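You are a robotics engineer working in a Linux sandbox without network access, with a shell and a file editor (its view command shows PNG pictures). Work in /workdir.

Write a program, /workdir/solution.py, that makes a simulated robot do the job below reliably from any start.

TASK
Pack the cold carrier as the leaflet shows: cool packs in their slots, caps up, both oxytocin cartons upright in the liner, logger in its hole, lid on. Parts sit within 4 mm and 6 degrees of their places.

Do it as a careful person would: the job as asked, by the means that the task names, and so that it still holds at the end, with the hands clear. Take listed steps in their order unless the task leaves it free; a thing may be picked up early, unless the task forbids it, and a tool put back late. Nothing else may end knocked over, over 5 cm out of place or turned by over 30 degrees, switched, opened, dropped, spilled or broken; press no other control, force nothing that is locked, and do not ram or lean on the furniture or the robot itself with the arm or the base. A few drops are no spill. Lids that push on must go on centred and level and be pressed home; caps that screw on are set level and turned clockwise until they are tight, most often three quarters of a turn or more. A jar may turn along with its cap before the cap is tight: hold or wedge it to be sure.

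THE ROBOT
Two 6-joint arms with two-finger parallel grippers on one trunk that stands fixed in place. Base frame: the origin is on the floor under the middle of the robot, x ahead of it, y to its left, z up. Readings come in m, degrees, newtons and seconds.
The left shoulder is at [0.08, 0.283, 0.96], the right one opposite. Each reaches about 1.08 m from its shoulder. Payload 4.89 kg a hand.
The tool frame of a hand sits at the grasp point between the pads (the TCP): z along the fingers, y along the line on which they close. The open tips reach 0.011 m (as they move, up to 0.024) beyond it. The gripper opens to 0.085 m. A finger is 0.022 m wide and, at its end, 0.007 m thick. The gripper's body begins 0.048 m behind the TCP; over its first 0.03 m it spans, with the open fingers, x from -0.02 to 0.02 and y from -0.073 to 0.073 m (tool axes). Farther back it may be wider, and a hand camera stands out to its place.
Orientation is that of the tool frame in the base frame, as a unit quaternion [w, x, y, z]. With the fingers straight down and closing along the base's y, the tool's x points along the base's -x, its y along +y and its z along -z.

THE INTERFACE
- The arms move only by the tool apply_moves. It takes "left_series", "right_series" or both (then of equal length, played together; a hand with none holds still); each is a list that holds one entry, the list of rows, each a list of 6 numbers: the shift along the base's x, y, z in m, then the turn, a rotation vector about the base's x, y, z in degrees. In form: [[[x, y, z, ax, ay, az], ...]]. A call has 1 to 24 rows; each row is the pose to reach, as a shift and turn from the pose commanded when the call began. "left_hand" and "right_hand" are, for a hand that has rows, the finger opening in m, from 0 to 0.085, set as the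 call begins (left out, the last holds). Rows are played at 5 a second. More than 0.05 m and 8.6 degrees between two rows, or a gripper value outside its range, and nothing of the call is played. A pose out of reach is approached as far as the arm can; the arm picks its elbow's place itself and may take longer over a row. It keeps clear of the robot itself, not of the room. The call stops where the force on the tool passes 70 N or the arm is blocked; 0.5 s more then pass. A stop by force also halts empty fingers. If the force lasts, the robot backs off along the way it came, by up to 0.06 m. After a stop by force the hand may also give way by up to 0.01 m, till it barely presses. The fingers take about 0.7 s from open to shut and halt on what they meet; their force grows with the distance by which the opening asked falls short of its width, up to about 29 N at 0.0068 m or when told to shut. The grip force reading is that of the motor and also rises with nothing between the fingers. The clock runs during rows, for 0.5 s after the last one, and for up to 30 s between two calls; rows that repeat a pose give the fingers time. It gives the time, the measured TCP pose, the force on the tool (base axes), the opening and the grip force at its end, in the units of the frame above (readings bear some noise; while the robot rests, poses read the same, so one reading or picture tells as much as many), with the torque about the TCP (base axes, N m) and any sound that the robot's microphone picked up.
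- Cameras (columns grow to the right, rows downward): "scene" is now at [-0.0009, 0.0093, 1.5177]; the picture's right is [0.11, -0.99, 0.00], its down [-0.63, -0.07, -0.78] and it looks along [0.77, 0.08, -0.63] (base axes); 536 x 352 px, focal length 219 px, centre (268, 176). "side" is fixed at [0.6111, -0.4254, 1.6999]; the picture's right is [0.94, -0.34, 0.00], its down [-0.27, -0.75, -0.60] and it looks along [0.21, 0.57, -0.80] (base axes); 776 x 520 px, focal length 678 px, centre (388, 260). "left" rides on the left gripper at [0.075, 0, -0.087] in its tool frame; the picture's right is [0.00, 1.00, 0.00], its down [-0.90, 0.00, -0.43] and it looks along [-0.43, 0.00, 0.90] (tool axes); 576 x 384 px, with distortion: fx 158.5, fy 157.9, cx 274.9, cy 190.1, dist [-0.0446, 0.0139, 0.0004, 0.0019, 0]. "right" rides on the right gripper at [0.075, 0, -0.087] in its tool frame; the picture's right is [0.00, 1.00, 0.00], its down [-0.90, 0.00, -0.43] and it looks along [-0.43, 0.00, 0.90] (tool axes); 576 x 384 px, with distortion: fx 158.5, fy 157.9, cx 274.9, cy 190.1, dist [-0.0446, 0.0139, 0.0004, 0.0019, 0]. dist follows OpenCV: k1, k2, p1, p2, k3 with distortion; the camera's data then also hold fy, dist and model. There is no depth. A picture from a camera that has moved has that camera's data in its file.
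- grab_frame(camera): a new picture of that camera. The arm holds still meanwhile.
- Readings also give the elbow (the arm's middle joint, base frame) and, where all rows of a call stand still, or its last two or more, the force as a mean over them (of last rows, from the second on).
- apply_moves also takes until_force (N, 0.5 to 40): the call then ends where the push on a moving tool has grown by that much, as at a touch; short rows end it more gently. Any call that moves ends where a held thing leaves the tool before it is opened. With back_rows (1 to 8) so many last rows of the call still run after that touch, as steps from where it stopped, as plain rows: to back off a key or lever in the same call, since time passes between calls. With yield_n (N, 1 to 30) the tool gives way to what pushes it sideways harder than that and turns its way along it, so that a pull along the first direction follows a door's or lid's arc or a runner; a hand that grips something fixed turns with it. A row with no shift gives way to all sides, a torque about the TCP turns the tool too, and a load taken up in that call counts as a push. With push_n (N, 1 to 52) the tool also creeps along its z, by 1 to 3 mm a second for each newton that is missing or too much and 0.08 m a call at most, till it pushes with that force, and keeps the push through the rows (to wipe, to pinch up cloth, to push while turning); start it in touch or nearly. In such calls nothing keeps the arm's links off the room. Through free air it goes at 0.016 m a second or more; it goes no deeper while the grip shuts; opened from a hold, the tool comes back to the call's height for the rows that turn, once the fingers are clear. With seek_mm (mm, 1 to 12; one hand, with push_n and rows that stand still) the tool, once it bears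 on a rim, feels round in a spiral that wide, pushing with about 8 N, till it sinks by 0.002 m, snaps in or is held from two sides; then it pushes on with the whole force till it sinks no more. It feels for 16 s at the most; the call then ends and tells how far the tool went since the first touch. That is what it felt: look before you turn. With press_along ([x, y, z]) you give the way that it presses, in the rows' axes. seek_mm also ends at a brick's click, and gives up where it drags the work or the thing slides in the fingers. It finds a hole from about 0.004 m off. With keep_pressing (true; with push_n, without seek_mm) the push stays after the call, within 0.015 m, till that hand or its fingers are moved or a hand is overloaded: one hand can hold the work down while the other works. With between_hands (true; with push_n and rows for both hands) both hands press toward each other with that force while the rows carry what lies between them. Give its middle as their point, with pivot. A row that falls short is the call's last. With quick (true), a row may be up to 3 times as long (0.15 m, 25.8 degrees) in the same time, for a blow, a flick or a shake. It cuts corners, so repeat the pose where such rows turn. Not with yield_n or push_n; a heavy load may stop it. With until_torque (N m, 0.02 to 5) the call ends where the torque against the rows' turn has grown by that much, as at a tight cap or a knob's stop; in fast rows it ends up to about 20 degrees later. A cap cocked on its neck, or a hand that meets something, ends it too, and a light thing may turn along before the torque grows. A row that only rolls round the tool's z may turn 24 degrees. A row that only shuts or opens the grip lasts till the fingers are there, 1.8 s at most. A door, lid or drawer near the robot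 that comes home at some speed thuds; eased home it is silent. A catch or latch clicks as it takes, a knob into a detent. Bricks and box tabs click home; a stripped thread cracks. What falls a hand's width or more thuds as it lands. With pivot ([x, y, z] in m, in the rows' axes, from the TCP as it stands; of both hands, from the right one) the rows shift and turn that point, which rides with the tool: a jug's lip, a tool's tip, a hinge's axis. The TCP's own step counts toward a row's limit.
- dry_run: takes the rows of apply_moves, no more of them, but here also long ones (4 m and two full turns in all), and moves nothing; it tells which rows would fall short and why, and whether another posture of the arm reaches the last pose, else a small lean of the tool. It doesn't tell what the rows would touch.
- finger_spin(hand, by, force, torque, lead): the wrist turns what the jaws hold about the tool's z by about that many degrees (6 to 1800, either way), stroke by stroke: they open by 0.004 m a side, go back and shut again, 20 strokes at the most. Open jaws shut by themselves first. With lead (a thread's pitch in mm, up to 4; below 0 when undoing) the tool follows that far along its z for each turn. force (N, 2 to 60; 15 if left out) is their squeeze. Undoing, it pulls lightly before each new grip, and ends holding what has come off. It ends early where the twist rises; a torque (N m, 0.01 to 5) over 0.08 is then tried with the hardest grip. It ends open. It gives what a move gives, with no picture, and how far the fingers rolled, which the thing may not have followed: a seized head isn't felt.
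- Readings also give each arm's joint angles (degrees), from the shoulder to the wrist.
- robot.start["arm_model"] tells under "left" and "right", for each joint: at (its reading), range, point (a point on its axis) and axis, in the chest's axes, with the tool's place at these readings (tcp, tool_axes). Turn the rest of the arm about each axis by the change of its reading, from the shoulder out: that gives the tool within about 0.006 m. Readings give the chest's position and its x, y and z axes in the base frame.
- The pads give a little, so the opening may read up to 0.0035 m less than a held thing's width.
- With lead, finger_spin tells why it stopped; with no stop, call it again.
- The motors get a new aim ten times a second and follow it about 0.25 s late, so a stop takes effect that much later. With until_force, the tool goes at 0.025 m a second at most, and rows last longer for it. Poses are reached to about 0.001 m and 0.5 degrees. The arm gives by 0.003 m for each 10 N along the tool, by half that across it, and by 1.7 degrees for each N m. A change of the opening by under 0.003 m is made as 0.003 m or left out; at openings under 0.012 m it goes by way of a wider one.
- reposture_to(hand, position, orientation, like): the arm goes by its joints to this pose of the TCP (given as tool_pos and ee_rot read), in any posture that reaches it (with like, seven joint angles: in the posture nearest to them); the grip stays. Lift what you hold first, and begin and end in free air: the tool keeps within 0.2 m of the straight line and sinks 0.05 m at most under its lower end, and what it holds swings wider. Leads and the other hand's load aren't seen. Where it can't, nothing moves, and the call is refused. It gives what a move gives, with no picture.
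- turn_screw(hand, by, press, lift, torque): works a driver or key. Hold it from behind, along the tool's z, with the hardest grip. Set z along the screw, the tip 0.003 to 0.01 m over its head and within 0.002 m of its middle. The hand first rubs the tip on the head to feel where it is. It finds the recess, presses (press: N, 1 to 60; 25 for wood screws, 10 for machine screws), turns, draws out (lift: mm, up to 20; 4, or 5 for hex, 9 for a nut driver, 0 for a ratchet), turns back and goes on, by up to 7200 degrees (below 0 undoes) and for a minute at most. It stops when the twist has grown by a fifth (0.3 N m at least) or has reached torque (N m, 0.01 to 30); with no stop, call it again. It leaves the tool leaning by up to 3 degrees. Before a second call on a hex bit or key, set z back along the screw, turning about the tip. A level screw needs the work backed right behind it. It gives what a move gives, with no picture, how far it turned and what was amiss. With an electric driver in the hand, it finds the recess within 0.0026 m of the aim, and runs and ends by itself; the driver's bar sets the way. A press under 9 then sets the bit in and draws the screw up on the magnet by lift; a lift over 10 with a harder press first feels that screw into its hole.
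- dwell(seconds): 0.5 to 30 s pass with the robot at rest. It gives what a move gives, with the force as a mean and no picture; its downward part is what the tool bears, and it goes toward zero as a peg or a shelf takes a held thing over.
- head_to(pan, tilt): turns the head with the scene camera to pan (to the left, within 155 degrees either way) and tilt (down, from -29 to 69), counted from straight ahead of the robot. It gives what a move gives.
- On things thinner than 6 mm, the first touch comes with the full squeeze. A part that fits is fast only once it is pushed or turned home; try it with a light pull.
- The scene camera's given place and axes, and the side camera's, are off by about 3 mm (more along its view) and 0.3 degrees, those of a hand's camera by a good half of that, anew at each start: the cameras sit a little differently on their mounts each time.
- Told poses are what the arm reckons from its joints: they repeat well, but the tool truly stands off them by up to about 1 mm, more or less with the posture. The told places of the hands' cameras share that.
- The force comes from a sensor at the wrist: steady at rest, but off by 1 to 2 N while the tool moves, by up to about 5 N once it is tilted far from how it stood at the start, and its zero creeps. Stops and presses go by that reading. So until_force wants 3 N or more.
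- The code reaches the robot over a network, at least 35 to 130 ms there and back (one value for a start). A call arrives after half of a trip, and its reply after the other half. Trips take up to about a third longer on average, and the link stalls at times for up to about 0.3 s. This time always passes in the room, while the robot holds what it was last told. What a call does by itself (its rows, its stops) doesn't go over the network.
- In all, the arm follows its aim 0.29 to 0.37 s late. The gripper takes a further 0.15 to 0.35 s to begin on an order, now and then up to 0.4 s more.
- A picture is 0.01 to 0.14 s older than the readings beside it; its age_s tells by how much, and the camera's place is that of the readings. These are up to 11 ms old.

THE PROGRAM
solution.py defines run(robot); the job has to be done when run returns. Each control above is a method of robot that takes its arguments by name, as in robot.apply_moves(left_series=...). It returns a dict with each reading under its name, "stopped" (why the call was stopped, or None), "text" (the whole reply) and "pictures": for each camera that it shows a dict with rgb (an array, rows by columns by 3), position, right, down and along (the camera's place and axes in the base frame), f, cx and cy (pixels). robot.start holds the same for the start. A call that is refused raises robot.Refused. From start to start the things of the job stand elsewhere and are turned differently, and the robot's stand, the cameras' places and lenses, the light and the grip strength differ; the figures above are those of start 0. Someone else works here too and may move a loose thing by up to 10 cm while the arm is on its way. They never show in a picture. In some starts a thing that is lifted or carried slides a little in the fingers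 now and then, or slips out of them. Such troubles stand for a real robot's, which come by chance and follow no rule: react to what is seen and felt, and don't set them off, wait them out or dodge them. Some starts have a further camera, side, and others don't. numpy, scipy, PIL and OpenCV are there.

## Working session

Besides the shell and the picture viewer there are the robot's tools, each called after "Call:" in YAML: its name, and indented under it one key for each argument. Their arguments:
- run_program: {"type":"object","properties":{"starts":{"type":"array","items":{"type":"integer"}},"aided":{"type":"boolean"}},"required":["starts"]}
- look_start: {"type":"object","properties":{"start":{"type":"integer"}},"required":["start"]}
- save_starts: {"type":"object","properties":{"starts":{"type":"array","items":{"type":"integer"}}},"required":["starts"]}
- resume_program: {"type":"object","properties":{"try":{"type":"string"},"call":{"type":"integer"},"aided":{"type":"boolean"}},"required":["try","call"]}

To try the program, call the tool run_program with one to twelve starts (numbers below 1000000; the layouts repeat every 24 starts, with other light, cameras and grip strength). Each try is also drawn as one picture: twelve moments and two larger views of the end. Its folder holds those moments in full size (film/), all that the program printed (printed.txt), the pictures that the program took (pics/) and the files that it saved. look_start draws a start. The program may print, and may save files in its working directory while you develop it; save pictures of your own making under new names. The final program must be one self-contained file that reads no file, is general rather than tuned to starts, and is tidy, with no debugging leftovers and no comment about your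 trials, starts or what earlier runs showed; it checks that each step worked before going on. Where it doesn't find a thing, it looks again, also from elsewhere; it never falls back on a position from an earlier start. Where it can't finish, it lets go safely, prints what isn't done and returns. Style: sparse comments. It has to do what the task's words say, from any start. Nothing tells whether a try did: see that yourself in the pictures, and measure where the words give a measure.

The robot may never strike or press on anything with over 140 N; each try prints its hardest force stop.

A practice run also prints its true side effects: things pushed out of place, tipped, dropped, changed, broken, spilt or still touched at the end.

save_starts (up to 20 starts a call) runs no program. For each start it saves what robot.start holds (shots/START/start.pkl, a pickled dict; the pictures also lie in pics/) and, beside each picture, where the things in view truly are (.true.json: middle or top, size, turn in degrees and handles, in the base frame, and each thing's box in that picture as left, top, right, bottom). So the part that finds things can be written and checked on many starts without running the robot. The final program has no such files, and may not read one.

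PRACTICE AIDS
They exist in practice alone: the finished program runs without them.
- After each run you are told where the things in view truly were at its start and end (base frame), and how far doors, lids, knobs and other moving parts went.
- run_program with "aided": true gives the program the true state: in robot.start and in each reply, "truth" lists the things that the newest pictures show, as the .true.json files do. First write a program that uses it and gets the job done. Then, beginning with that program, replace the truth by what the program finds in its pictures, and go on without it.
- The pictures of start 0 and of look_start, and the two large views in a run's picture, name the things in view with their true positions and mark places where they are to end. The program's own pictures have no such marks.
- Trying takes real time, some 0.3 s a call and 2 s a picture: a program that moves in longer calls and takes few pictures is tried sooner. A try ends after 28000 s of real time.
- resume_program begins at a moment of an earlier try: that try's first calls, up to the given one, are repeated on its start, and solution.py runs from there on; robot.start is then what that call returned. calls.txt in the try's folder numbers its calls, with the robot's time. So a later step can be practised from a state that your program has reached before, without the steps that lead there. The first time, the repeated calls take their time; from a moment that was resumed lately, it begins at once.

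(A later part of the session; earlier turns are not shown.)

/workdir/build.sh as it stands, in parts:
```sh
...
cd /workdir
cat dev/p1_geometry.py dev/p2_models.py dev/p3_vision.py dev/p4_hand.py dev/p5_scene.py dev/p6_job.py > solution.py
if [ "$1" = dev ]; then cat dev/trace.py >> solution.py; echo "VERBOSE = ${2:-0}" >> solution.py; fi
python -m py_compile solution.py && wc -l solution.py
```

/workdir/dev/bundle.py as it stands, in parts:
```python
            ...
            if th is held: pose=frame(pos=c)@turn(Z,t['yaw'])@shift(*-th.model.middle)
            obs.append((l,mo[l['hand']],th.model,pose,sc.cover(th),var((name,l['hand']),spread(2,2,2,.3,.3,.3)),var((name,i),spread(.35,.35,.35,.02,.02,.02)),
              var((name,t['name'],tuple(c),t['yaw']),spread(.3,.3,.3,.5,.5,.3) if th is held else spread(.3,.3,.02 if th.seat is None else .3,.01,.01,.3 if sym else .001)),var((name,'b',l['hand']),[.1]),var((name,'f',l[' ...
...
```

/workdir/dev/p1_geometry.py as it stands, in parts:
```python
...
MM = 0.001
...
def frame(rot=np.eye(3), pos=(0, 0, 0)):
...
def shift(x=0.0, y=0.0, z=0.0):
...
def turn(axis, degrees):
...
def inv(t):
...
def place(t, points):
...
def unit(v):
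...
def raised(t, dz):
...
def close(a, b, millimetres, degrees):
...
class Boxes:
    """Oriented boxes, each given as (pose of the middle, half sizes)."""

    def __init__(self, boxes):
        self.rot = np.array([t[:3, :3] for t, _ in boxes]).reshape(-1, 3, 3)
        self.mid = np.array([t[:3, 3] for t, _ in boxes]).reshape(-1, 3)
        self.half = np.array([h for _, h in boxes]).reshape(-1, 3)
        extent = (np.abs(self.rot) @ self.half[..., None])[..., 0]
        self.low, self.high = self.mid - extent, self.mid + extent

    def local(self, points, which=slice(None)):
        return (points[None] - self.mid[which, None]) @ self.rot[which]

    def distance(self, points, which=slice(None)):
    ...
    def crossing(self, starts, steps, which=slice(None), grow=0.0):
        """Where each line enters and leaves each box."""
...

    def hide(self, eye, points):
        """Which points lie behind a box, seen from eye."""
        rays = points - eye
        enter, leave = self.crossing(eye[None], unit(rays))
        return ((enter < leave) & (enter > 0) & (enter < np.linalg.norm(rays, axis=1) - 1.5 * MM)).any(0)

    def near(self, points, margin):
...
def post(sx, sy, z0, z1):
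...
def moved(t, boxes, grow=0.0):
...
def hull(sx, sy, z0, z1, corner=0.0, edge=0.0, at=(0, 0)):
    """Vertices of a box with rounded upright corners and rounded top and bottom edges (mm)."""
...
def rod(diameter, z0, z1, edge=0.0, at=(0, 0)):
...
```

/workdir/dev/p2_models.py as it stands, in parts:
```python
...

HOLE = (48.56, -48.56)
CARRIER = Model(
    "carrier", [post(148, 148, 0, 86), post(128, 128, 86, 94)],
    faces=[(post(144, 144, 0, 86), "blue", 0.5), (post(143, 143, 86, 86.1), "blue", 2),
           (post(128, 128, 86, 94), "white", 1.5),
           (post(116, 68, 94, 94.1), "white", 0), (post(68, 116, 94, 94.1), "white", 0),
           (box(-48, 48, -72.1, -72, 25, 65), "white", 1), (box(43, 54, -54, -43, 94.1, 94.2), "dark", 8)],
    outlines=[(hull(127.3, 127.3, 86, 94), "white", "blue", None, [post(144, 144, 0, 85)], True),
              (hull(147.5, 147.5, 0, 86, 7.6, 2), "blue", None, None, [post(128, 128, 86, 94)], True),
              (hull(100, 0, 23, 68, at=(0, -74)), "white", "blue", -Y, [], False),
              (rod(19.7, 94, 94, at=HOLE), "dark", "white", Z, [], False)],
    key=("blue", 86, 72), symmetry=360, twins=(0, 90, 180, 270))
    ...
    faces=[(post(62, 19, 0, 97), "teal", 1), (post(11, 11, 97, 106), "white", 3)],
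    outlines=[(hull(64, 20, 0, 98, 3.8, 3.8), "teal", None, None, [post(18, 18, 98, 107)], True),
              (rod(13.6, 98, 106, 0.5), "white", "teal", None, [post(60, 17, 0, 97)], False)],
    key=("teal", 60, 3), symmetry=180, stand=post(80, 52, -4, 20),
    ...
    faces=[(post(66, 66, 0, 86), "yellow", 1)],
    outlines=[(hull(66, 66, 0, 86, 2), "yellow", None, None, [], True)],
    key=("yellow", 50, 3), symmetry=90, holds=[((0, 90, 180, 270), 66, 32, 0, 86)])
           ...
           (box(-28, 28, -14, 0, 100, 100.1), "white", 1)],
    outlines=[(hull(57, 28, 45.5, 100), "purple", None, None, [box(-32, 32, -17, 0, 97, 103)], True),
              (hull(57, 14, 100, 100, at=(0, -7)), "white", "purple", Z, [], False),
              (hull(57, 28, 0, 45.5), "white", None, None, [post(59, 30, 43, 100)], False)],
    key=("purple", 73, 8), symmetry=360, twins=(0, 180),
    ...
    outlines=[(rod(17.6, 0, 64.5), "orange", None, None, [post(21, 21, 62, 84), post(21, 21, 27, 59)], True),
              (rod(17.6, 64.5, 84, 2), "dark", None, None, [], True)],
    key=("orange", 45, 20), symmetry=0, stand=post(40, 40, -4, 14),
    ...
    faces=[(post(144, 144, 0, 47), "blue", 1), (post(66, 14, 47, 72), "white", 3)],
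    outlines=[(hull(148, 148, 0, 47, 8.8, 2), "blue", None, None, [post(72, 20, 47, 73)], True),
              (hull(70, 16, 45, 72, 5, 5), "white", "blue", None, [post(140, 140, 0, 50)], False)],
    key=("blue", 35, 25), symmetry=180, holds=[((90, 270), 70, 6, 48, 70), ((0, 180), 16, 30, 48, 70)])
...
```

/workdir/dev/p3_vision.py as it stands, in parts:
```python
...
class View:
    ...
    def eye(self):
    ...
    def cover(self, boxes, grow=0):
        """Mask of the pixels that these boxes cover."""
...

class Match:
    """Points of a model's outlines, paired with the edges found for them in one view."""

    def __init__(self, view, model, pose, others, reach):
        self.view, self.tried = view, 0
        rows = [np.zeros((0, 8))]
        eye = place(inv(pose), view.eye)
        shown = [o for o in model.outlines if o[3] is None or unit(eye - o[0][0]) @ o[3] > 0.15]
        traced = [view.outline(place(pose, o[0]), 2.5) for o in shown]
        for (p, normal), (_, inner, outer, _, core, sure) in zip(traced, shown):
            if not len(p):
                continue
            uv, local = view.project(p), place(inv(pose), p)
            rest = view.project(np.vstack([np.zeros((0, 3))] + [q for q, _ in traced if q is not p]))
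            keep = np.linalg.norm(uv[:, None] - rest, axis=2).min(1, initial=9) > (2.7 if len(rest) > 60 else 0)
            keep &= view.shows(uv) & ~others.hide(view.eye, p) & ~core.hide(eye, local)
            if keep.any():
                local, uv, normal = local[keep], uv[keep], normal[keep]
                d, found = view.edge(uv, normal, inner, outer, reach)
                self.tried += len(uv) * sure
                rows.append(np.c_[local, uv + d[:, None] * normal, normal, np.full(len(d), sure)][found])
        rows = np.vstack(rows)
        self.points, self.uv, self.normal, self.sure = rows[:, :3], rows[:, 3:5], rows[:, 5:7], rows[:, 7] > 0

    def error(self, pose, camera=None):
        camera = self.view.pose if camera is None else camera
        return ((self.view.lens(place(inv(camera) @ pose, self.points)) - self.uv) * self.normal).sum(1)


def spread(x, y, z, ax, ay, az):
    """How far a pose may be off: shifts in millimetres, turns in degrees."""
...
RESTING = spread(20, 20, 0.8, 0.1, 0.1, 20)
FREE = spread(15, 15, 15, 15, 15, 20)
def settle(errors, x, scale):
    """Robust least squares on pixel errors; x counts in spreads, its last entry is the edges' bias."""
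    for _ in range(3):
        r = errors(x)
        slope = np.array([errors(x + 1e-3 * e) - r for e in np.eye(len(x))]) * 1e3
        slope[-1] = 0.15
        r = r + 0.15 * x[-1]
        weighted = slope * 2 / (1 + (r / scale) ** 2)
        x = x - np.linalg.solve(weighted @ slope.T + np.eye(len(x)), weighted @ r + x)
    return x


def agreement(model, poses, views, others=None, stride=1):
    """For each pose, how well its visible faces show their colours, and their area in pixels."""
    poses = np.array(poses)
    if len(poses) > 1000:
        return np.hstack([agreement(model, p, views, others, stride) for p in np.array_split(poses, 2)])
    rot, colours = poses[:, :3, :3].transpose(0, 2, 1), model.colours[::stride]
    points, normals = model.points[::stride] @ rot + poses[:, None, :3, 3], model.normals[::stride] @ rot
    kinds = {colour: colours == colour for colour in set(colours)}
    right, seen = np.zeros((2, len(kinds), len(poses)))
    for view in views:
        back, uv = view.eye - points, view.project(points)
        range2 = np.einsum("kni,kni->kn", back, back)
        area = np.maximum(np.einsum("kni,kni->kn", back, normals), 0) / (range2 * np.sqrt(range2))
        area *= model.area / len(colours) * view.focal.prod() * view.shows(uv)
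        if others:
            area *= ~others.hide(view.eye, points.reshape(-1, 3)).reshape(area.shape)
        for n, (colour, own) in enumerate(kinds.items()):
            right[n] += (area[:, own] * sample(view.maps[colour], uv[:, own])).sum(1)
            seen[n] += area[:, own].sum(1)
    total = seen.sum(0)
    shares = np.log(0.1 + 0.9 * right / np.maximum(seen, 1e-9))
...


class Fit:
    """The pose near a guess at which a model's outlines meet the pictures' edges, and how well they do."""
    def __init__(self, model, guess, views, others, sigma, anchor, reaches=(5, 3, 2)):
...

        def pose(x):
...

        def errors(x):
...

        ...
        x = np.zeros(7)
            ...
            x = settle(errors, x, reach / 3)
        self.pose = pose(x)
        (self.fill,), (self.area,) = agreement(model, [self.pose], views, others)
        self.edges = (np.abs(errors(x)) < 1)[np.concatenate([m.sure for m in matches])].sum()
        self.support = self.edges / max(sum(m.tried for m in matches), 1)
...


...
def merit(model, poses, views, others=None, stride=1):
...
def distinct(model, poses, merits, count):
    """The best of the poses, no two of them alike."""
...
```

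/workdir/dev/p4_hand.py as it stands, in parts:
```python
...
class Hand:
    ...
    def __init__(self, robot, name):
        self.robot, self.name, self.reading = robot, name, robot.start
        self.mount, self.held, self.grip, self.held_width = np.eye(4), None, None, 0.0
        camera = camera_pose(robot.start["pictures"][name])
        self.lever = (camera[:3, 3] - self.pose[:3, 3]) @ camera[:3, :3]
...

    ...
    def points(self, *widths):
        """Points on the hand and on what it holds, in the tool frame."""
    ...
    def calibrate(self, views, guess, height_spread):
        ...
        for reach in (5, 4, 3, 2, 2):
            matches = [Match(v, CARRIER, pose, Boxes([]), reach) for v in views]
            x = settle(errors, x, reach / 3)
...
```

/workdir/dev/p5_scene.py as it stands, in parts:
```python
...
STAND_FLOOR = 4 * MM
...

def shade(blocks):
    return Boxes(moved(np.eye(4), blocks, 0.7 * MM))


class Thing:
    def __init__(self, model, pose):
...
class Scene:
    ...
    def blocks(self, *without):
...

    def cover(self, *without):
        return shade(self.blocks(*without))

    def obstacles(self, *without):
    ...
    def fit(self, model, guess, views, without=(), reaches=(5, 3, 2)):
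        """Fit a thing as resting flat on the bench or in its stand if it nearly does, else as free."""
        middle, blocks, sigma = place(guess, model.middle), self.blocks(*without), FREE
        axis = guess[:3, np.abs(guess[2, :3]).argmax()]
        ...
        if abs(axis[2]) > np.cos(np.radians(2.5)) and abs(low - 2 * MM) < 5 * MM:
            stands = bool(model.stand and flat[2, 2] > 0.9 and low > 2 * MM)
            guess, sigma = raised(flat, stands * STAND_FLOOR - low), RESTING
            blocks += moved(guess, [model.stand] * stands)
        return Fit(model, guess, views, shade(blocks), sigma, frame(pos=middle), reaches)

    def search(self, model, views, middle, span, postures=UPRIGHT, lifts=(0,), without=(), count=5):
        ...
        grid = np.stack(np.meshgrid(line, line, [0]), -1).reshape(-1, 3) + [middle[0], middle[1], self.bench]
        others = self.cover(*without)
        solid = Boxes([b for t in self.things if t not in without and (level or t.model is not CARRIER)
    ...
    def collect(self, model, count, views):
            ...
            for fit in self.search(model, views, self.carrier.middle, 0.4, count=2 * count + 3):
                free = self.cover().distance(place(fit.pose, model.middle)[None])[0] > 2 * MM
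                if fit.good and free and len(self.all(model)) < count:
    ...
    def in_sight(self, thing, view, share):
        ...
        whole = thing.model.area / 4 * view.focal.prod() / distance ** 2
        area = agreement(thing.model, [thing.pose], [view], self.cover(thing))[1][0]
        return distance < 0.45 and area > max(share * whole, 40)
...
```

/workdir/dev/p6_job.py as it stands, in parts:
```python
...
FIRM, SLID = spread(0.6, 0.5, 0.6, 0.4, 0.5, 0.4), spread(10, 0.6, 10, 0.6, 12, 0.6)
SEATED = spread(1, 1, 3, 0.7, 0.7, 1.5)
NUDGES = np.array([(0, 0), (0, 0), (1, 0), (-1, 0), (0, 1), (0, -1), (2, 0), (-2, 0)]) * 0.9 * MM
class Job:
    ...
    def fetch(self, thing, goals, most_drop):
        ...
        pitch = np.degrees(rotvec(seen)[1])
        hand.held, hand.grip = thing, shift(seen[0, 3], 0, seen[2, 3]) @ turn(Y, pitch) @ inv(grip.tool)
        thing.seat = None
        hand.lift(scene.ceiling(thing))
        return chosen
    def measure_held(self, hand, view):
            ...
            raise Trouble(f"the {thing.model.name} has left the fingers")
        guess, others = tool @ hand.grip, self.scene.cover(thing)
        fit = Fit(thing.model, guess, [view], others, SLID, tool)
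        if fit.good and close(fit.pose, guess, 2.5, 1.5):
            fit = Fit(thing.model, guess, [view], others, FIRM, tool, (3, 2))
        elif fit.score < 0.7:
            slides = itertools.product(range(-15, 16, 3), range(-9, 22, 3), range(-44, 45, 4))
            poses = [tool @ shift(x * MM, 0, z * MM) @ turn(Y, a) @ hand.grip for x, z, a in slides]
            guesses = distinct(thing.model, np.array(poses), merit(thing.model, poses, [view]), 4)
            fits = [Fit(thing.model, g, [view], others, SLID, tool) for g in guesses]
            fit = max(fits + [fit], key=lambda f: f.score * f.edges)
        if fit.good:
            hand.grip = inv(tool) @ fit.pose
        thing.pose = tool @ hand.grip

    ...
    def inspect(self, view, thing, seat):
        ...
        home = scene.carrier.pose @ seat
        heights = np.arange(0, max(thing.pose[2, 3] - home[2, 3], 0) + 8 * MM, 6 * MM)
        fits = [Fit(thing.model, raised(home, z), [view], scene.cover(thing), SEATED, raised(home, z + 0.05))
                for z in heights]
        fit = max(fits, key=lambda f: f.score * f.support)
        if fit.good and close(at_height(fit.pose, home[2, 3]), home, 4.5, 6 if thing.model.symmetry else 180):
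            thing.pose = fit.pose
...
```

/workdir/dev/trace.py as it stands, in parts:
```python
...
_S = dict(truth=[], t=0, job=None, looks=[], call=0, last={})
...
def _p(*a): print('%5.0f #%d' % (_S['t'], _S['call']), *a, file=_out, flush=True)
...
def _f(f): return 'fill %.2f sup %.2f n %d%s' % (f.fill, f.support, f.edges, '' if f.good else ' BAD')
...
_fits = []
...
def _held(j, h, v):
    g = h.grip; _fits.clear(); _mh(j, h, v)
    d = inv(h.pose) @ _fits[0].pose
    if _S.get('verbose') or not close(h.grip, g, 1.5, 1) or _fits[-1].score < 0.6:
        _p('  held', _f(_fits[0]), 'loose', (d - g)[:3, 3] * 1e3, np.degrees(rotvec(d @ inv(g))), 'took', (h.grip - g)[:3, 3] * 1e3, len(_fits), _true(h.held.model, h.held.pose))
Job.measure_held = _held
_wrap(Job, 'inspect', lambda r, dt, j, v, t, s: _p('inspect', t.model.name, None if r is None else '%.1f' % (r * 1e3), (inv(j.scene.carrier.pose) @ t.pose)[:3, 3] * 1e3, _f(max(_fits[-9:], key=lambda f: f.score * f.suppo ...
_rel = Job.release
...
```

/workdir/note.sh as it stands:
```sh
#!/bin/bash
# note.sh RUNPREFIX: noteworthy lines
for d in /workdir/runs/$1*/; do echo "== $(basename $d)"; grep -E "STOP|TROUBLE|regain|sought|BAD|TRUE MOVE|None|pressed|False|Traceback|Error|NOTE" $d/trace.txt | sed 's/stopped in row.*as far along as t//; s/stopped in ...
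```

```bash
cd /workdir && python - <<'E'
def sub(f,pairs):
    s=open(f).read()
    for a,b in pairs:
        assert s.count(a)==1,(f,a,s.count(a))
        s=s.replace(a,b)
    open(f,'w').write(s)
open('dev/sub.py','w').write('''def sub(f,pairs):
    f='/workdir/dev/'+f; s=open(f).read()
    for a,b in pairs:
        assert s.count(a)==1,(f,a,s.count(a))
        s=s.replace(a,b)
    open(f,'w').write(s)
''')
sub('dev/p2_models.py',[
("HOLE = (48.56, -48.56)","HOLE = (48.6, -48.6)"),
("hull(127.3, 127.3, 86, 94)","hull(128.9, 128.9, 86, 93.6, 2.2)"),
("hull(147.5, 147.5, 0, 86, 7.6, 2)","hull(147.6, 147.6, 0.9, 86.5, 8.2, 0.7)"),
("hull(100, 0, 23, 68, at=(0, -74))","hull(101.6, 0, 22.7, 69, at=(0, -74))"),
("rod(19.7, 94, 94, at=HOLE)","rod(19.5, 94, 94, at=HOLE)"),
("hull(64, 20, 0, 98, 3.8, 3.8)","hull(63.6, 19.8, 0, 98.4, 4.2, 4.2)"),
("rod(13.6, 98, 106, 0.5)","rod(14.1, 98, 106, 1)"),
("hull(66, 66, 0, 86, 2)","hull(65.5, 65.5, 1.8, 86.3, 3)"),
("hull(57, 28, 45.5, 100)","hull(56.3, 27.5, 44.7, 100)"),
("hull(57, 14, 100, 100, at=(0, -7))","hull(59, 14.7, 100, 100, at=(0, -7.45))"),
("hull(57, 28, 0, 45.5)","hull(57.5, 27.6, -0.5, 45.5)"),
("rod(17.6, 64.5, 84, 2)","rod(17.5, 65.6, 83.4, 0.8)"),
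("hull(148, 148, 0, 47, 8.8, 2)","hull(147.3, 147.3, 0.4, 47.7, 8, 0.7)"),
("hull(70, 16, 45, 72, 5, 5)","hull(70.5, 17.1, 45, 72.4, 5, 5)"),
("[post(72, 20, 47, 73)]","[post(72, 20, 48, 73)]"),
])
sub('dev/p1_geometry.py',[
('''    """Oriented boxes, each given as (pose of the middle, half sizes)."""

    def __init__(self, boxes):
''','''    """Oriented boxes, each given as (pose of the middle, half sizes)."""

    def __init__(self, boxes):
'''),
('''    def hide(self, eye, points):
        """Which points lie behind a box, seen from eye."""
        rays = points - eye
        enter, leave = self.crossing(eye[None], unit(rays))
        return ((enter < leave) & (enter > 0) & (enter < np.linalg.norm(rays, axis=1) - 1.5 * MM)).any(0)
''','''    def hide(self, eye, points, beyond=-1.5 * MM):
        """Which rays from eye meet a box before they have passed their points by this much."""
        rays = points - eye
        enter, leave = self.crossing(eye[None], unit(rays))
        return ((enter < leave) & (enter > 0) & (enter < np.linalg.norm(rays, axis=1) + beyond)).any(0)
'''),
])
sub('dev/p3_vision.py',[
('''class Match:
''','''Others = namedtuple("Others", "solid alike")


def among(blocks, alike=()):
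    """What may hide a thing, and what has its colour, so that no edge shows against it."""
    return Others(Boxes(moved(np.eye(4), blocks, 0.7 * MM)), Boxes(moved(np.eye(4), alike, 3 * MM)))


class Match:
'''),
("~others.hide(view.eye, p) &","~others.solid.hide(view.eye, p) &"),
("self.tried += len(uv) * sure","self.tried += sure * (found | ~others.alike.hide(view.eye, p[keep], 1)).sum()"),
("~others.hide(view.eye, points.reshape","~others.solid.hide(view.eye, points.reshape"),
("""        slope[-1] = 0.15
        r = r + 0.15 * x[-1]""","""        slope[-1] = 0.1
        r = r + 0.1 * x[-1]"""),
("""        self.pose = pose(x)
""","""        self.pose, self.surprise, off = pose(x), x @ x, np.abs(errors(x))
        self.evidence = np.exp(-(off / 0.7) ** 2).sum()
"""),
("self.edges = (np.abs(errors(x)) < 1)[","self.edges = (off < 1)["),
])
sub('dev/p4_hand.py',[
("Match(v, CARRIER, pose, Boxes([]), reach)","Match(v, CARRIER, pose, among([]), reach)"),
("""        self.mount, self.held, self.grip, self.held_width = np.eye(4), None, None, 0.0
""","""        self.mount, self.held, self.held_width = np.eye(4), None, 0.0
        self.grip = self.taken = None
"""),
])
sub('dev/p5_scene.py',[
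('''def shade(blocks):
    return Boxes(moved(np.eye(4), blocks, 0.7 * MM))


''',''),
('''    def cover(self, *without):
        return shade(self.blocks(*without))
''','''    def cover(self, model, *without, more=()):
        alike = [b for t in self.things if t not in without and t.model.colour == model.colour for b in t.solids]
        return among(self.blocks(*without) + list(more), alike)
'''),
("middle, blocks, sigma = place(guess, model.middle), self.blocks(*without), FREE","middle, stand, sigma = place(guess, model.middle), [], FREE"),
("""            stands = bool(model.stand and flat[2, 2] > 0.9 and low > 2 * MM)
            guess, sigma = raised(flat, stands * STAND_FLOOR - low), RESTING
            blocks += moved(guess, [model.stand] * stands)
        return Fit(model, guess, views, shade(blocks), sigma, frame(pos=middle), reaches)
""","""            guess, sigma = raised(flat, -low), RESTING
            if model.stand and flat[2, 2] > 0.9 and low > 2 * MM:
                guess = raised(guess, STAND_FLOOR)
                stand = moved(guess, [model.stand])
        return Fit(model, guess, views, self.cover(model, *without, more=stand), sigma, frame(pos=middle), reaches)
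"""),
("others = self.cover(*without)","others = self.cover(model, *without)"),
("free = self.cover().distance(","free = Boxes(self.blocks()).distance("),
("[view], self.cover(thing))","[view], self.cover(thing.model, thing))"),
])
sub('dev/p6_job.py',[
("""        hand.held, hand.grip = thing, shift(seen[0, 3], 0, seen[2, 3]) @ turn(Y, pitch) @ inv(grip.tool)
        thing.seat = None
""","""        hand.grip = hand.taken = shift(seen[0, 3], 0, seen[2, 3]) @ turn(Y, pitch) @ inv(grip.tool)
        hand.held = thing
"""),
("""        guess, others = tool @ hand.grip, self.scene.cover(thing)
        fit = Fit(thing.model, guess, [view], others, SLID, tool)
        if fit.good and close(fit.pose, guess, 2.5, 1.5):
            fit = Fit(thing.model, guess, [view], others, FIRM, tool, (3, 2))
        elif fit.score < 0.7:
            slides = itertools.product(range(-15, 16, 3), range(-9, 22, 3), range(-44, 45, 4))
            poses = [tool @ shift(x * MM, 0, z * MM) @ turn(Y, a) @ hand.grip for x, z, a in slides]
            guesses = distinct(thing.model, np.array(poses), merit(thing.model, poses, [view]), 4)
            fits = [Fit(thing.model, g, [view], others, SLID, tool) for g in guesses]
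            fit = max(fits + [fit], key=lambda f: f.score * f.edges)
        if fit.good:
            hand.grip = inv(tool) @ fit.pose
""","""        model, others = thing.model, self.scene.cover(thing.model, thing)
        firm = Fit(model, tool @ hand.taken, [view], others, FIRM, tool)
        guesses = [tool @ hand.taken]
        if firm.score < 0.7 or firm.surprise > 12:
            slides = itertools.product(range(-15, 16, 3), range(-9, 22, 3), range(-44, 45, 4))
            poses = [tool @ shift(x * MM, 0, z * MM) @ turn(Y, a) @ hand.taken for x, z, a in slides]
            guesses += list(distinct(model, np.array(poses), merit(model, poses, [view]), 4))
        slid = max((Fit(model, g, [view], others, SLID, tool) for g in guesses), key=lambda f: f.fill * f.evidence)
        if slid.good and (firm.surprise > 12 or slid.evidence > 1.15 * firm.evidence + 2):
            hand.grip = hand.taken = inv(tool) @ slid.pose
        elif firm.good:
            hand.grip = inv(tool) @ firm.pose
"""),
("SEATED = spread(1, 1, 3, 0.7, 0.7, 1.5)","SEATED = spread(1, 1, 1, 0.7, 0.7, 1.5)"),
("""        heights = np.arange(0, max(thing.pose[2, 3] - home[2, 3], 0) + 8 * MM, 6 * MM)
        fits = [Fit(thing.model, raised(home, z), [view], scene.cover(thing), SEATED, raised(home, z + 0.05))
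                for z in heights]
        fit = max(fits, key=lambda f: f.score * f.support)
""","""        heights = np.arange(0, max(thing.pose[2, 3] - home[2, 3], 0) + 6 * MM, 4 * MM)
        others = scene.cover(thing.model, thing)
        fits = [Fit(thing.model, raised(home, z), [view], others, SEATED, raised(home, z + 0.05)) for z in heights]
        fit = max(fits, key=lambda f: f.evidence * f.support * (1.2 if f is fits[0] else 1) - f.surprise / 2)
"""),
])
sub('dev/trace.py',[
("""    d = inv(h.pose) @ _fits[0].pose
    if _S.get('verbose') or not close(h.grip, g, 1.5, 1) or _fits[-1].score < 0.6:
        _p('  held', _f(_fits[0]), 'loose',""","""    d = inv(h.pose) @ max(_fits[1:], key=lambda f: f.fill * f.evidence).pose
    if _S.get('verbose') or not close(h.grip, g, 1.5, 1) or _fits[-1].score < 0.6:
        _p('  held', 'NOTE slid' if h.taken is not t0 else '', _f(_fits[0]), 'sur %.0f ev %.0f/%.0f' % (_fits[0].surprise, _fits[0].evidence, max(f.evidence for f in _fits[1:])), 'loose',"""),
("g = h.grip; _fits.clear()","g = h.grip; t0 = h.taken; _fits.clear()"),
("_f(max(_fits[-9:], key=lambda f: f.score * f.support))","_f(_fits[1]), ['%.0f' % f.evidence for f in _fits[1:]]"),
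])
E
sed -i 's/sc.cover(th)/sc.cover(th.model,th)/' dev/bundle.py; ./build.sh dev 1
```

```text
1448 solution.py
```

Call:
run_program:
  starts: [4,5,6,7,8,9,10,11]
  aided: true

```text
start 4: the program ran to its end; ended at 501 s after 232 calls; force stops 0; side effects: cc lid is still touched; picture: runs/013_start4/film.png
truly, at the start (base frame, m): cold carrier middle [0.74, 0.05, 0.897], turned -87.0 degrees; cool pack middle [0.723, 0.256, 0.907], turned -106.0 degrees; cool pack middle [0.773, 0.241, 0.907], turned -106.0 degrees; cool pack middle [0.823, 0.227, 0.907], turned -106.0 degrees; cool pack middle [0.873, 0.212, 0.907], turned -106.0 degrees; liner cup middle [0.73, -0.091, 0.893], turned -80.0 degrees; purple oxytocin carton middle [0.763, -0.171, 0.9], turned -15.0 degrees; purple oxytocin carton middle [0.803, -0.104, 0.9], turned -89.0 degrees; temperature logger middle [0.974, 0.13, 0.896], turned -119.0 degrees; carrier lid middle [0.915, -0.028, 0.886], turned -94.0 degrees
truly, at the end (base frame, m): cold carrier middle [0.74, 0.05, 0.897], turned -87.0 degrees; cool pack middle [0.693, 0.047, 0.917], turned -88.0 degrees; cool pack middle [0.743, 0.002, 0.917], turned -177.0 degrees; cool pack middle [0.738, 0.097, 0.917], turned -177.0 degrees; cool pack middle [0.787, 0.053, 0.917], turned -88.0 degrees; liner cup middle [0.739, 0.05, 0.907], turned -87.0 degrees; purple oxytocin carton middle [0.725, 0.048, 0.918], turned -87.0 degrees; purple oxytocin carton middle [0.754, 0.049, 0.918], turned -88.0 degrees; temperature logger middle [0.695, -0.001, 0.926], turned -70.0 degrees; carrier lid middle [0.719, -0.001, 1.004], turned -91.0 degrees; cool pack stand middle [0.798, 0.234, 0.862], turned -106.0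 degrees; logger stand middle [0.974, 0.13, 0.861], turned -119.0 degrees; leaflet middle [1.098, 0.078, 0.997], turned -94.0 degrees
again: the right hand was stopped on its way up
again: the lid met something over the carrier
Not done: still holding

start 5: the program ran to its end; ended at 376 s after 219 calls; force stops 0; side effects: cc logger is still touched; picture: runs/013_start5/film.png
truly, at the start (base frame, m): cold carrier middle [0.74, 0.062, 0.897], turned -82.0 degrees; cool pack middle [0.694, 0.22, 0.907], turned -86.0 degrees; cool pack middle [0.746, 0.223, 0.907], turned -86.0 degrees; cool pack middle [0.798, 0.226, 0.907], turned -86.0 degrees; cool pack middle [0.85, 0.23, 0.907], turned -86.0 degrees; liner cup middle [0.709, -0.092, 0.893], turned -73.0 degrees; purple oxytocin carton middle [0.776, -0.171, 0.9], turned 18.0 degrees; purple oxytocin carton middle [0.794, -0.071, 0.9], turned -88.0 degrees; temperature logger middle [0.919, 0.232, 0.896], turned -59.0 degrees; carrier lid middle [0.921, -0.084, 0.886], turned -87.0 degrees
truly, at the end (base frame, m): cold carrier middle [0.74, 0.061, 0.897], turned -82.0 degrees; cool pack middle [0.693, 0.055, 0.917], turned -82.0 degrees; cool pack middle [0.746, 0.014, 0.917], turned -172.0 degrees; cool pack middle [0.732, 0.108, 0.917], turned -171.0 degrees; cool pack middle [0.787, 0.067, 0.917], turned -82.0 degrees; liner cup middle [0.74, 0.061, 0.907], turned -82.0 degrees; purple oxytocin carton middle [0.741, 0.045, 0.918], turned 9.0 degrees; purple oxytocin carton middle [0.737, 0.076, 0.918], turned 8.0 degrees; temperature logger middle [0.796, 0.021, 0.99], turned -27.0 degrees; carrier lid middle [0.921, -0.084, 0.886], turned -87.0 degrees; cool pack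 stand middle [0.772, 0.225, 0.862], turned -86.0 degrees; leaflet middle [1.086, 0.063, 0.997], turned -91.0 degrees; logger stand middle [0.919, 0.232, 0.861], turned -59.0 degrees
again: the logger doesn't go in
Not done: still holding

start 6: the program ran to its end; ended at 202 s after 97 calls; force stops 0; side effects: none; picture: runs/013_start6/film.png
truly, at the start (base frame, m): cold carrier middle [0.752, 0.092, 0.897], turned -82.0 degrees; cool pack middle [0.684, 0.252, 0.907], turned -94.0 degrees; cool pack middle [0.736, 0.249, 0.907], turned -94.0 degrees; cool pack middle [0.788, 0.245, 0.907], turned -94.0 degrees; cool pack middle [0.84, 0.241, 0.907], turned -94.0 degrees; liner cup middle [0.737, -0.051, 0.893], turned -92.0 degrees; purple oxytocin carton middle [0.714, -0.176, 0.9], turned -15.0 degrees; purple oxytocin carton middle [0.805, -0.1, 0.9], turned -90.0 degrees; temperature logger middle [0.911, 0.189, 0.896], turned -72.0 degrees; carrier lid middle [0.914, -0.108, 0.886], turned -87.0 degrees
truly, at the end (base frame, m): cold carrier middle [0.752, 0.092, 0.897], turned -82.0 degrees; cool pack middle [0.684, 0.252, 0.907], turned -94.0 degrees; cool pack middle [0.736, 0.249, 0.907], turned -94.0 degrees; cool pack middle [0.788, 0.245, 0.907], turned -94.0 degrees; cool pack middle [0.84, 0.241, 0.907], turned -94.0 degrees; liner cup middle [0.737, -0.051, 0.893], turned -92.0 degrees; purple oxytocin carton middle [0.714, -0.176, 0.9], turned -15.0 degrees; purple oxytocin carton middle [0.805, -0.1, 0.9], turned -90.0 degrees; temperature logger middle [0.911, 0.189, 0.896], turned -72.0 degrees; carrier lid middle [0.914, -0.108, 0.886], turned -87.0 degrees; cool pack stand middle [0.762, 0.247, 0.862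], turned -94.0 degrees
Not done: the carrier wasn't found

start 7: the program ran to its end; ended at 242 s after 132 calls; force stops 0; side effects: none; picture: runs/013_start7/film.png
truly, at the start (base frame, m): cold carrier middle [0.754, 0.052, 0.897], turned -82.0 degrees; cool pack middle [0.675, 0.203, 0.907], turned -90.0 degrees; cool pack middle [0.727, 0.203, 0.907], turned -90.0 degrees; cool pack middle [0.779, 0.204, 0.907], turned -90.0 degrees; cool pack middle [0.831, 0.204, 0.907], turned -90.0 degrees; liner cup middle [0.708, -0.091, 0.893], turned -84.0 degrees; purple oxytocin carton middle [0.713, -0.182, 0.9], turned 19.0 degrees; purple oxytocin carton middle [0.797, -0.131, 0.9], turned -75.0 degrees; temperature logger middle [0.882, 0.108, 0.896], turned -93.0 degrees; carrier lid middle [0.929, -0.069, 0.886], turned -91.0 degrees; cool pack stand middle [0.753, 0.204, 0.862], turned -90.0 degrees
truly, at the end (base frame, m): cold carrier middle [0.754, 0.052, 0.897], turned -82.0 degrees; cool pack middle [0.709, 0.045, 0.917], turned -82.0 degrees; cool pack middle [0.748, 0.098, 0.917], turned -171.0 degrees; cool pack middle [0.801, 0.06, 0.917], turned -81.0 degrees; cool pack middle [0.761, 0.006, 0.917], turned -171.0 degrees; liner cup middle [0.708, -0.066, 0.893], turned -83.0 degrees; purple oxytocin carton middle [0.713, -0.182, 0.9], turned 19.0 degrees; purple oxytocin carton middle [0.797, -0.131, 0.9], turned -75.0 degrees; temperature logger middle [0.882, 0.108, 0.896], turned -93.0 degrees; carrier lid middle [0.929, -0.069, 0.886], turned -91.0 degrees; logger stand middle [0.882, 0.108, 0.861], turned -93.0 degrees; cool pack stand middle [0.753, 0.204, 0.862], turned -90.0 degrees; leaflet middle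 [1.098, 0.025, 0.997], turned -95.0 degrees
again: the left hand was stopped on its way up
again: the left hand was stopped on its way up
again: no grip
again: no grip
again: no grip
again: no grip
again: no grip
Not done: a liner wouldn't go in

start 8: the program ran to its end; ended at 378 s after 208 calls; force stops 0; side effects: none; picture: runs/013_start8/film.png
truly, at the start (base frame, m): cold carrier middle [0.747, 0.085, 0.897], turned -88.0 degrees; cool pack middle [0.744, 0.235, 0.907], turned -84.0 degrees; cool pack middle [0.796, 0.24, 0.907], turned -84.0 degrees; cool pack middle [0.847, 0.245, 0.907], turned -84.0 degrees; cool pack middle [0.899, 0.25, 0.907], turned -84.0 degrees; liner cup middle [0.732, -0.078, 0.893], turned -75.0 degrees; purple oxytocin carton middle [0.76, -0.17, 0.9], turned 19.0 degrees; purple oxytocin carton middle [0.82, -0.103, 0.9], turned -90.0 degrees; temperature logger middle [0.904, 0.106, 0.896], turned -114.0 degrees; carrier lid middle [0.94, -0.069, 0.886], turned -99.0 degrees
truly, at the end (base frame, m): cold carrier middle [0.747, 0.086, 0.897], turned -87.0 degrees; cool pack middle [0.794, 0.087, 0.917], turned -87.0 degrees; cool pack middle [0.7, 0.084, 0.917], turned -87.0 degrees; cool pack middle [0.75, 0.039, 0.917], turned -178.0 degrees; cool pack middle [0.745, 0.133, 0.917], turned -178.0 degrees; liner cup middle [0.746, 0.086, 0.907], turned -87.0 degrees; purple oxytocin carton middle [0.731, 0.085, 0.918], turned -87.0 degrees; purple oxytocin carton middle [0.761, 0.086, 0.918], turned -86.0 degrees; temperature logger middle [0.701, 0.035, 0.926], turned -70.0 degrees; carrier lid middle [0.747, 0.086, 0.972], turned -87.0 degrees

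start 9: the program ran to its end; ended at 608 s after 243 calls; force stops 0; side effects: cc lid is still touched; picture: runs/013_start9/film.png
truly, at the start (base frame, m): cold carrier middle [0.758, 0.058, 0.897], turned -94.0 degrees; cool pack middle [0.682, 0.196, 0.907], turned -87.0 degrees; cool pack middle [0.734, 0.199, 0.907], turned -87.0 degrees; cool pack middle [0.785, 0.202, 0.907], turned -87.0 degrees; cool pack middle [0.837, 0.205, 0.907], turned -87.0 degrees; liner cup middle [0.71, -0.095, 0.893], turned -76.0 degrees; purple oxytocin carton middle [0.779, -0.19, 0.9], turned -8.0 degrees; purple oxytocin carton middle [0.81, -0.087, 0.9], turned -99.0 degrees; temperature logger middle [0.977, 0.088, 0.896], turned -122.0 degrees; carrier lid middle [0.924, -0.129, 0.886], turned -91.0 degrees; cool pack stand middle [0.76, 0.2, 0.862], turned -87.0 degrees
truly, at the end (base frame, m): cold carrier middle [0.758, 0.058, 0.897], turned -94.0 degrees; cool pack middle [0.712, 0.061, 0.917], turned -95.0 degrees; cool pack middle [0.761, 0.104, 0.917], turned 176.0 degrees; cool pack middle [0.755, 0.01, 0.917], turned 177.0 degrees; cool pack middle [0.806, 0.054, 0.917], turned -94.0 degrees; liner cup middle [0.758, 0.057, 0.907], turned 176.0 degrees; purple oxytocin carton middle [0.743, 0.058, 0.918], turned -94.0 degrees; purple oxytocin carton middle [0.772, 0.056, 0.918], turned -92.0 degrees; temperature logger middle [0.706, 0.012, 0.926], turned -95.0 degrees; carrier lid middle [0.738, 0.012, 1.003], turned -97.0 degrees; cool pack stand middle [0.76, 0.2, 0.862], turned -87.0 degrees; logger stand middle [0.977, 0.088, 0.861], turned -122.0 degrees; leaflet middle [1.112, 0.032, 0.997], turned -91.0 degrees
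again: the lid met something over the carrier
Not done: still holding

start 10: the program ran to its end; ended at 465 s after 216 calls; force stops 0; side effects: cc lid is still touched; picture: runs/013_start10/film.png
truly, at the start (base frame, m): cold carrier middle [0.759, 0.08, 0.897], turned -87.0 degrees; cool pack middle [0.716, 0.22, 0.907], turned -79.0 degrees; cool pack middle [0.767, 0.23, 0.907], turned -79.0 degrees; cool pack middle [0.818, 0.24, 0.907], turned -79.0 degrees; cool pack middle [0.869, 0.25, 0.907], turned -79.0 degrees; liner cup middle [0.697, -0.076, 0.893], turned -100.0 degrees; purple oxytocin carton middle [0.742, -0.173, 0.9], turned 18.0 degrees; purple oxytocin carton middle [0.782, -0.099, 0.9], turned -73.0 degrees; temperature logger middle [0.929, 0.071, 0.896], turned -107.0 degrees; carrier lid middle [0.922, -0.116, 0.886], turned -88.0 degrees; cool pack stand middle [0.792, 0.235, 0.862], turned -79.0 degrees
truly, at the end (base frame, m): cold carrier middle [0.759, 0.08, 0.897], turned -87.0 degrees; cool pack middle [0.712, 0.078, 0.917], turned -88.0 degrees; cool pack middle [0.762, 0.034, 0.917], turned -177.0 degrees; cool pack middle [0.756, 0.126, 0.917], turned -177.0 degrees; cool pack middle [0.805, 0.083, 0.917], turned -87.0 degrees; liner cup middle [0.758, 0.081, 0.907], turned -177.0 degrees; purple oxytocin carton middle [0.743, 0.079, 0.918], turned -87.0 degrees; purple oxytocin carton middle [0.773, 0.081, 0.918], turned -87.0 degrees; temperature logger middle [0.712, 0.03, 0.926], turned -69.0 degrees; carrier lid middle [0.733, 0.024, 1.003], turned -91.0 degrees; logger stand middle [0.929, 0.071, 0.861], turned -107.0 degrees; cool pack stand middle [0.792, 0.235, 0.862], turned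 -79.0 degrees; leaflet middle [1.097, 0.042, 0.997], turned -88.0 degrees
again: the lid met something over the carrier
Not done: still holding

start 11: the program ran to its end; ended at 389 s after 206 calls; force stops 0; side effects: none; picture: runs/013_start11/film.png
truly, at the start (base frame, m): cold carrier middle [0.753, 0.065, 0.897], turned -84.0 degrees; cool pack middle [0.712, 0.205, 0.907], turned -82.0 degrees; cool pack middle [0.763, 0.212, 0.907], turned -82.0 degrees; cool pack middle [0.815, 0.22, 0.907], turned -82.0 degrees; cool pack middle [0.866, 0.227, 0.907], turned -82.0 degrees; liner cup middle [0.701, -0.074, 0.893], turned -110.0 degrees; purple oxytocin carton middle [0.698, -0.17, 0.9], turned 1.0 degrees; purple oxytocin carton middle [0.787, -0.098, 0.9], turned -73.0 degrees; temperature logger middle [0.984, 0.169, 0.896], turned -110.0 degrees; carrier lid middle [0.927, -0.105, 0.886], turned -89.0 degrees; cool pack stand middle [0.789, 0.216, 0.862], turned -82.0 degrees
truly, at the end (base frame, m): cold carrier middle [0.753, 0.065, 0.897], turned -84.0 degrees; cool pack middle [0.705, 0.06, 0.917], turned -84.0 degrees; cool pack middle [0.748, 0.111, 0.917], turned -175.0 degrees; cool pack middle [0.757, 0.017, 0.917], turned -174.0 degrees; cool pack middle [0.799, 0.07, 0.917], turned -84.0 degrees; liner cup middle [0.752, 0.064, 0.907], turned -173.0 degrees; purple oxytocin carton middle [0.737, 0.062, 0.918], turned -83.0 degrees; purple oxytocin carton middle [0.767, 0.066, 0.918], turned -84.0 degrees; temperature logger middle [0.711, 0.012, 0.926], turned -72.0 degrees; carrier lid middle [0.752, 0.064, 0.972], turned -84.0 degrees
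```

```bash
cd /workdir; ./note.sh 013 170 | grep -v "TRUE MOVE.* 0$" | cut -c1-175 | head -120
```

```text
== 013_start10
  158 #81   held NOTE slid fill 0.92 sup 0.86 n 55 sur 55 ev 54/71 loose [ 0.6 -0.7  6.1] [-0.1  0.1  0.5] took [ 0.6 -0.7  6.1] 6 err [-0.8  0.2 -0.7] yaw -1.0 tilt 0.4/
  171 #88    STOP left h F [-0.5, 0.4, 0.4] w 0.064 z 0.964 
  370 #198   measure carrier d 0.21 fill 0.82 sup 0.42 n 32 BAD err [-0.1  0.6 -0.2] yaw -0.3 tilt 0.0/0
  383 #204   regain carrier False 16.0s [0.759, 0.08, 0.896] err [-0.4 -0.2 -1.4] yaw 0.2 tilt 0.1/0 ['0.63/0.26', '0.66/0.17', '0.68/0.16', '0.59/0.16']
  409 #212   regain carrier True 39.2s [0.759, 0.082, 0.897] err [0.2 1.7 0.2] yaw 0.3 tilt 0.0/0 ['0.90/0.78', '0.86/0.80', '0.95/0.70', '0.91/0.63']
  409 #212 sought carrier
  464 #215    STOP right  F [-0.7, 0.3, 0.7] w 0.0701 z 1.0346 
== 013_start11
  368 #195    STOP right  F [1.0, -0.4, 0.5] w 0.07 z 1.0037 
  372 #199   measure carrier d 0.22 fill 0.74 sup 0.33 n 24 BAD err [ 0.1 -0.4  0.1] yaw 0.5 tilt 0.0/0
  386 #204 pressed
  386 #205   measure carrier d 0.25 fill 0.00 sup 0.00 n 0 BAD err [ 0.3 -0.1 -0.3] yaw 0.4 tilt 0.0/0
== 013_start4
  109 #50    STOP left h F [-0.4, 0.0, 0.6] w 0.064 z 0.9646 
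  166 #85   held NOTE slid fill 0.95 sup 0.98 n 59 sur 14 ev 67/74 loose [-0.3  0.3  1.8] [-0.2  0.5  0.3] took [-0.3  0.3  1.8] 6 err [-0.5 -0.6 -0.5] yaw -1.1 tilt 0.5/
  266 #138   held NOTE slid fill 0.86 sup 0.68 n 42 sur 57 ev 75/116 loose [-0.2  0.4  7.8] [-0.   0.5 -0.2] took [-0.2  0.4  7.8] 6 err [ 1.2  0.3 -0.9] yaw -0.2 tilt 0.
  298 #157   held NOTE slid fill 0.88 sup 0.74 n 48 sur 78 ev 93/113 loose [0.9 0.3 7.5] [ 0.   0.4 -0.2] took [0.9 0.3 7.5] 6 err [ 0.7  0.3 -0.5] yaw 0.7 tilt 0.5/0
  374 #197    STOP right stopped in row 9 (right hand): the held thing left the tool; the commanded pose is now the measured one F [0.3, 0.2, -0.7] w 0.0612 z 1.0531 hear
  375 #198 fetch TROUBLE the right hand was stopped on its way up
  380 #202   regain lid True 2.7s [0.918, -0.029, 0.887] err [ 0.  -0.6  0.9] yaw 0.3 tilt 0.0/0 ['0.95/0.88', '0.95/0.87', '0.91/0.88', '0.75/0.33']
  380 #202 sought lid
  406 #214   measure carrier d 0.20 fill 0.87 sup 0.38 n 33 BAD err [-0.2 -0.2 -0. ] yaw -0.1 tilt 0.0/0
  420 #220   regain carrier False 15.5s [0.74, 0.05, 0.898] err [-0.1 -0.1  0.7] yaw -0.2 tilt 0.0/0 ['0.73/0.39', '0.80/0.36', '0.71/0.34', '0.71/0.33']
  446 #228   regain carrier True 39.0s [0.741, 0.051, 0.897] err [ 0.6  0.5 -0.3] yaw -0.0 tilt 0.1/0 ['0.95/0.67', '0.95/0.65', '0.77/0.20', '0.82/0.18']
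  446 #228 sought carrier
  500 #231    STOP right  F [0.5, 0.2, -1.4] w 0.07 z 1.0361 
== 013_start5
   81 #36   measure carrier d 0.27 fill 0.81 sup 0.36 n 75 BAD err [10.4  0.8  0. ] yaw 179.6 tilt 0.0/0
   81 #36   regain carrier True 0.5s [0.741, 0.061, 0.896] err [ 0.5 -0.7 -0.8] yaw 89.8 tilt 0.1/0 ['0.93/0.65', '0.93/0.65', '0.93/0.65', '0.93/0.65']
  325 #175    STOP left h F [0.1, 0.6, 0.4] w 0.018 z 1.0293 
  332 #181    STOP left h F [0.5, 0.7, 0.9] w 0.018 z 1.0293 
  339 #187    STOP left h F [0.1, 0.3, 0.8] w 0.018 z 1.029 
  346 #193    STOP left h F [0.2, 0.7, 0.9] w 0.018 z 1.029 
  353 #199    STOP left h F [0.3, 0.7, 0.8] w 0.018 z 1.029 
  360 #205    STOP left h F [0.4, 0.4, 0.0] w 0.018 z 1.029 
  367 #211    STOP left h F [0.0, 1.1, 0.4] w 0.018 z 1.0289 
  374 #217    STOP left h F [0.3, 0.6, 0.4] w 0.018 z 1.029 
== 013_start6
   50 #25 calib right [1.2 1.  1.3] [0.15, 0.18, -0.13] None
   74 #37 calib right [1.2 2.2 2.8] [-0.48, 0.02, -0.15] None
   97 #48 calib right [-1.6 -0.5  2.8] [-0.02, 0.24, 0.16] None
  123 #61 calib right [1.8 3.1 4.9] [-0.65, -0.01, -0.22] None
  146 #72 calib right [-0.7 11.5  5. ] [0.92, 0.54, 0.24] None
  172 #85 calib right [-2.4 11.7  2.1] [0.7, 1.03, 0.46] None
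  196 #96 calib right [-1.6 11.7  4.3] [0.93, 0.86, 0.34] None
== 013_start7
   81 #36   measure carrier d 0.29 fill 0.65 sup 0.28 n 41 BAD err [23.9  2.5 -0.3] yaw -180.0 tilt 0.0/0
   81 #36   regain carrier True 1.0s [0.755, 0.051, 0.896] err [ 0.9 -1.2 -1.3] yaw 0.4 tilt 0.0/0 ['0.88/0.72', '0.88/0.72', '0.88/0.71', '0.88/0.70']
   91 #43    STOP left stopped in row 5 (left hand): the held thing left the tool; the commanded pose is now the measured one F [-0.4, 0.1, -0.4] w 0.0551 z 1.0179 
   92 #44 fetch TROUBLE the left hand was stopped on its way up
   98 #48   regain cool pack True 2.4s [0.674, 0.203, 0.906] err [ 0.  -0.5 -0.9] yaw 0.2 tilt 0.0/0 ['0.92/1.00', '0.92/0.98', '0.96/0.92', '0.89/0.91']
   98 #48 sought cool pack
  173 #92   held NOTE slid fill 0.94 sup 1.00 n 72 sur 20 ev 77/84 loose [ 0.5 -0.1  3.5] [-0.1  0.1 -0.1] took [ 0.5 -0.1  3.5] 6 err [ 0.2 -0.4 -1.1] yaw -0.3 tilt 0.3/
  231 #126    STOP left stopped in row 5 (left hand): the held thing left the tool; the commanded pose is now the measured one F [0.0, 0.2, -0.2] w 0.0562 z 1.0217 
  232 #127 fetch TROUBLE the left hand was stopped on its way up
  242 #132   regain liner True 0.8s [0.708, -0.066, 0.893] err [0.2 0.5 0.2] yaw 0.1 tilt 180.0/0 ['0.92/1.00', '0.92/1.00', '0.85/1.00', '0.85/1.00']
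  242 #132 sought liner
  242 #132 fetched liner None
== 013_start8
  357 #197    STOP right  F [0.4, -0.2, -0.9] w 0.0701 z 1.0041 
  374 #206 pressed
  374 #207   measure carrier d 0.25 fill 0.00 sup 0.00 n 0 BAD err [ 0.7 -0.8 -0.5] yaw -0.4 tilt 0.0/0
== 013_start9
  365 #186   measure carrier d 0.24 fill 0.95 sup 0.35 n 25 BAD err [ 0.  -0.3 -0.3] yaw 0.6 tilt 0.0/0
  378 #191   regain carrier True 3.5s [0.765, 0.062, 0.897] err [7.2 4.2 0.2] yaw 90.4 tilt 0.0/0 ['1.00/0.91', '0.71/0.31', '0.71/0.30', '0.25/0.86']
  378 #191 sought carrier
  391 #195   measure carrier d 0.23 fill 0.75 sup 0.38 n 38 BAD err [ 3.6  2.4 -0.3] yaw 87.1 tilt 0.1/0
  403 #200   regain carrier True 13.8s [0.759, 0.057, 0.896] err [ 0.9 -0.7 -0.5] yaw 90.4 tilt 0.1/0 ['0.96/0.65', '0.96/0.65', '0.94/0.65', '0.90/0.65']
  403 #200 sought carrier
  431 #207   measure carrier d 0.20 fill 0.42 sup 0.46 n 35 BAD err [6.3 0.6 0.2] yaw 91.7 tilt 0.0/0
  444 #213   regain carrier False 15.9s [0.758, 0.058, 0.897] err [ 0.5 -0.4 -0.1] yaw 90.5 tilt 0.0/0 ['0.79/0.35', '0.72/0.33', '0.65/0.41', '0.87/0.28']
  470 #221   regain carrier True 39.9s [0.761, 0.057, 0.898] err [ 2.8 -0.8  0.6] yaw 0.3 tilt 0.0/0 ['0.89/0.65', '0.90/0.60', '0.70/0.27', '0.70/0.27']
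  470 #221 sought carrier
  511 #225   measure carrier d 0.20 fill 0.93 sup 0.34 n 28 BAD err [ 0.3 -0.4 -0. ] yaw 0.6 tilt 0.0/0
  524 #231   regain carrier False 16.9s [0.761, 0.057, 0.898] err [ 2.8 -0.8  0.6] yaw 0.3 tilt 0.0/0 ['0.79/0.33', '0.71/0.36', '0.94/0.25', '0.63/0.38']
  552 #239   regain carrier True 41.0s [0.759, 0.057, 0.897] err [ 1.5 -0.8  0.4] yaw 0.3 tilt 0.1/0 ['0.89/0.77', '0.87/0.73', '0.70/0.24', '0.69/0.23']
  552 #239 sought carrier
  607 #242    STOP right  F [1.0, 1.5, 1.0] w 0.07 z 1.0334 
```

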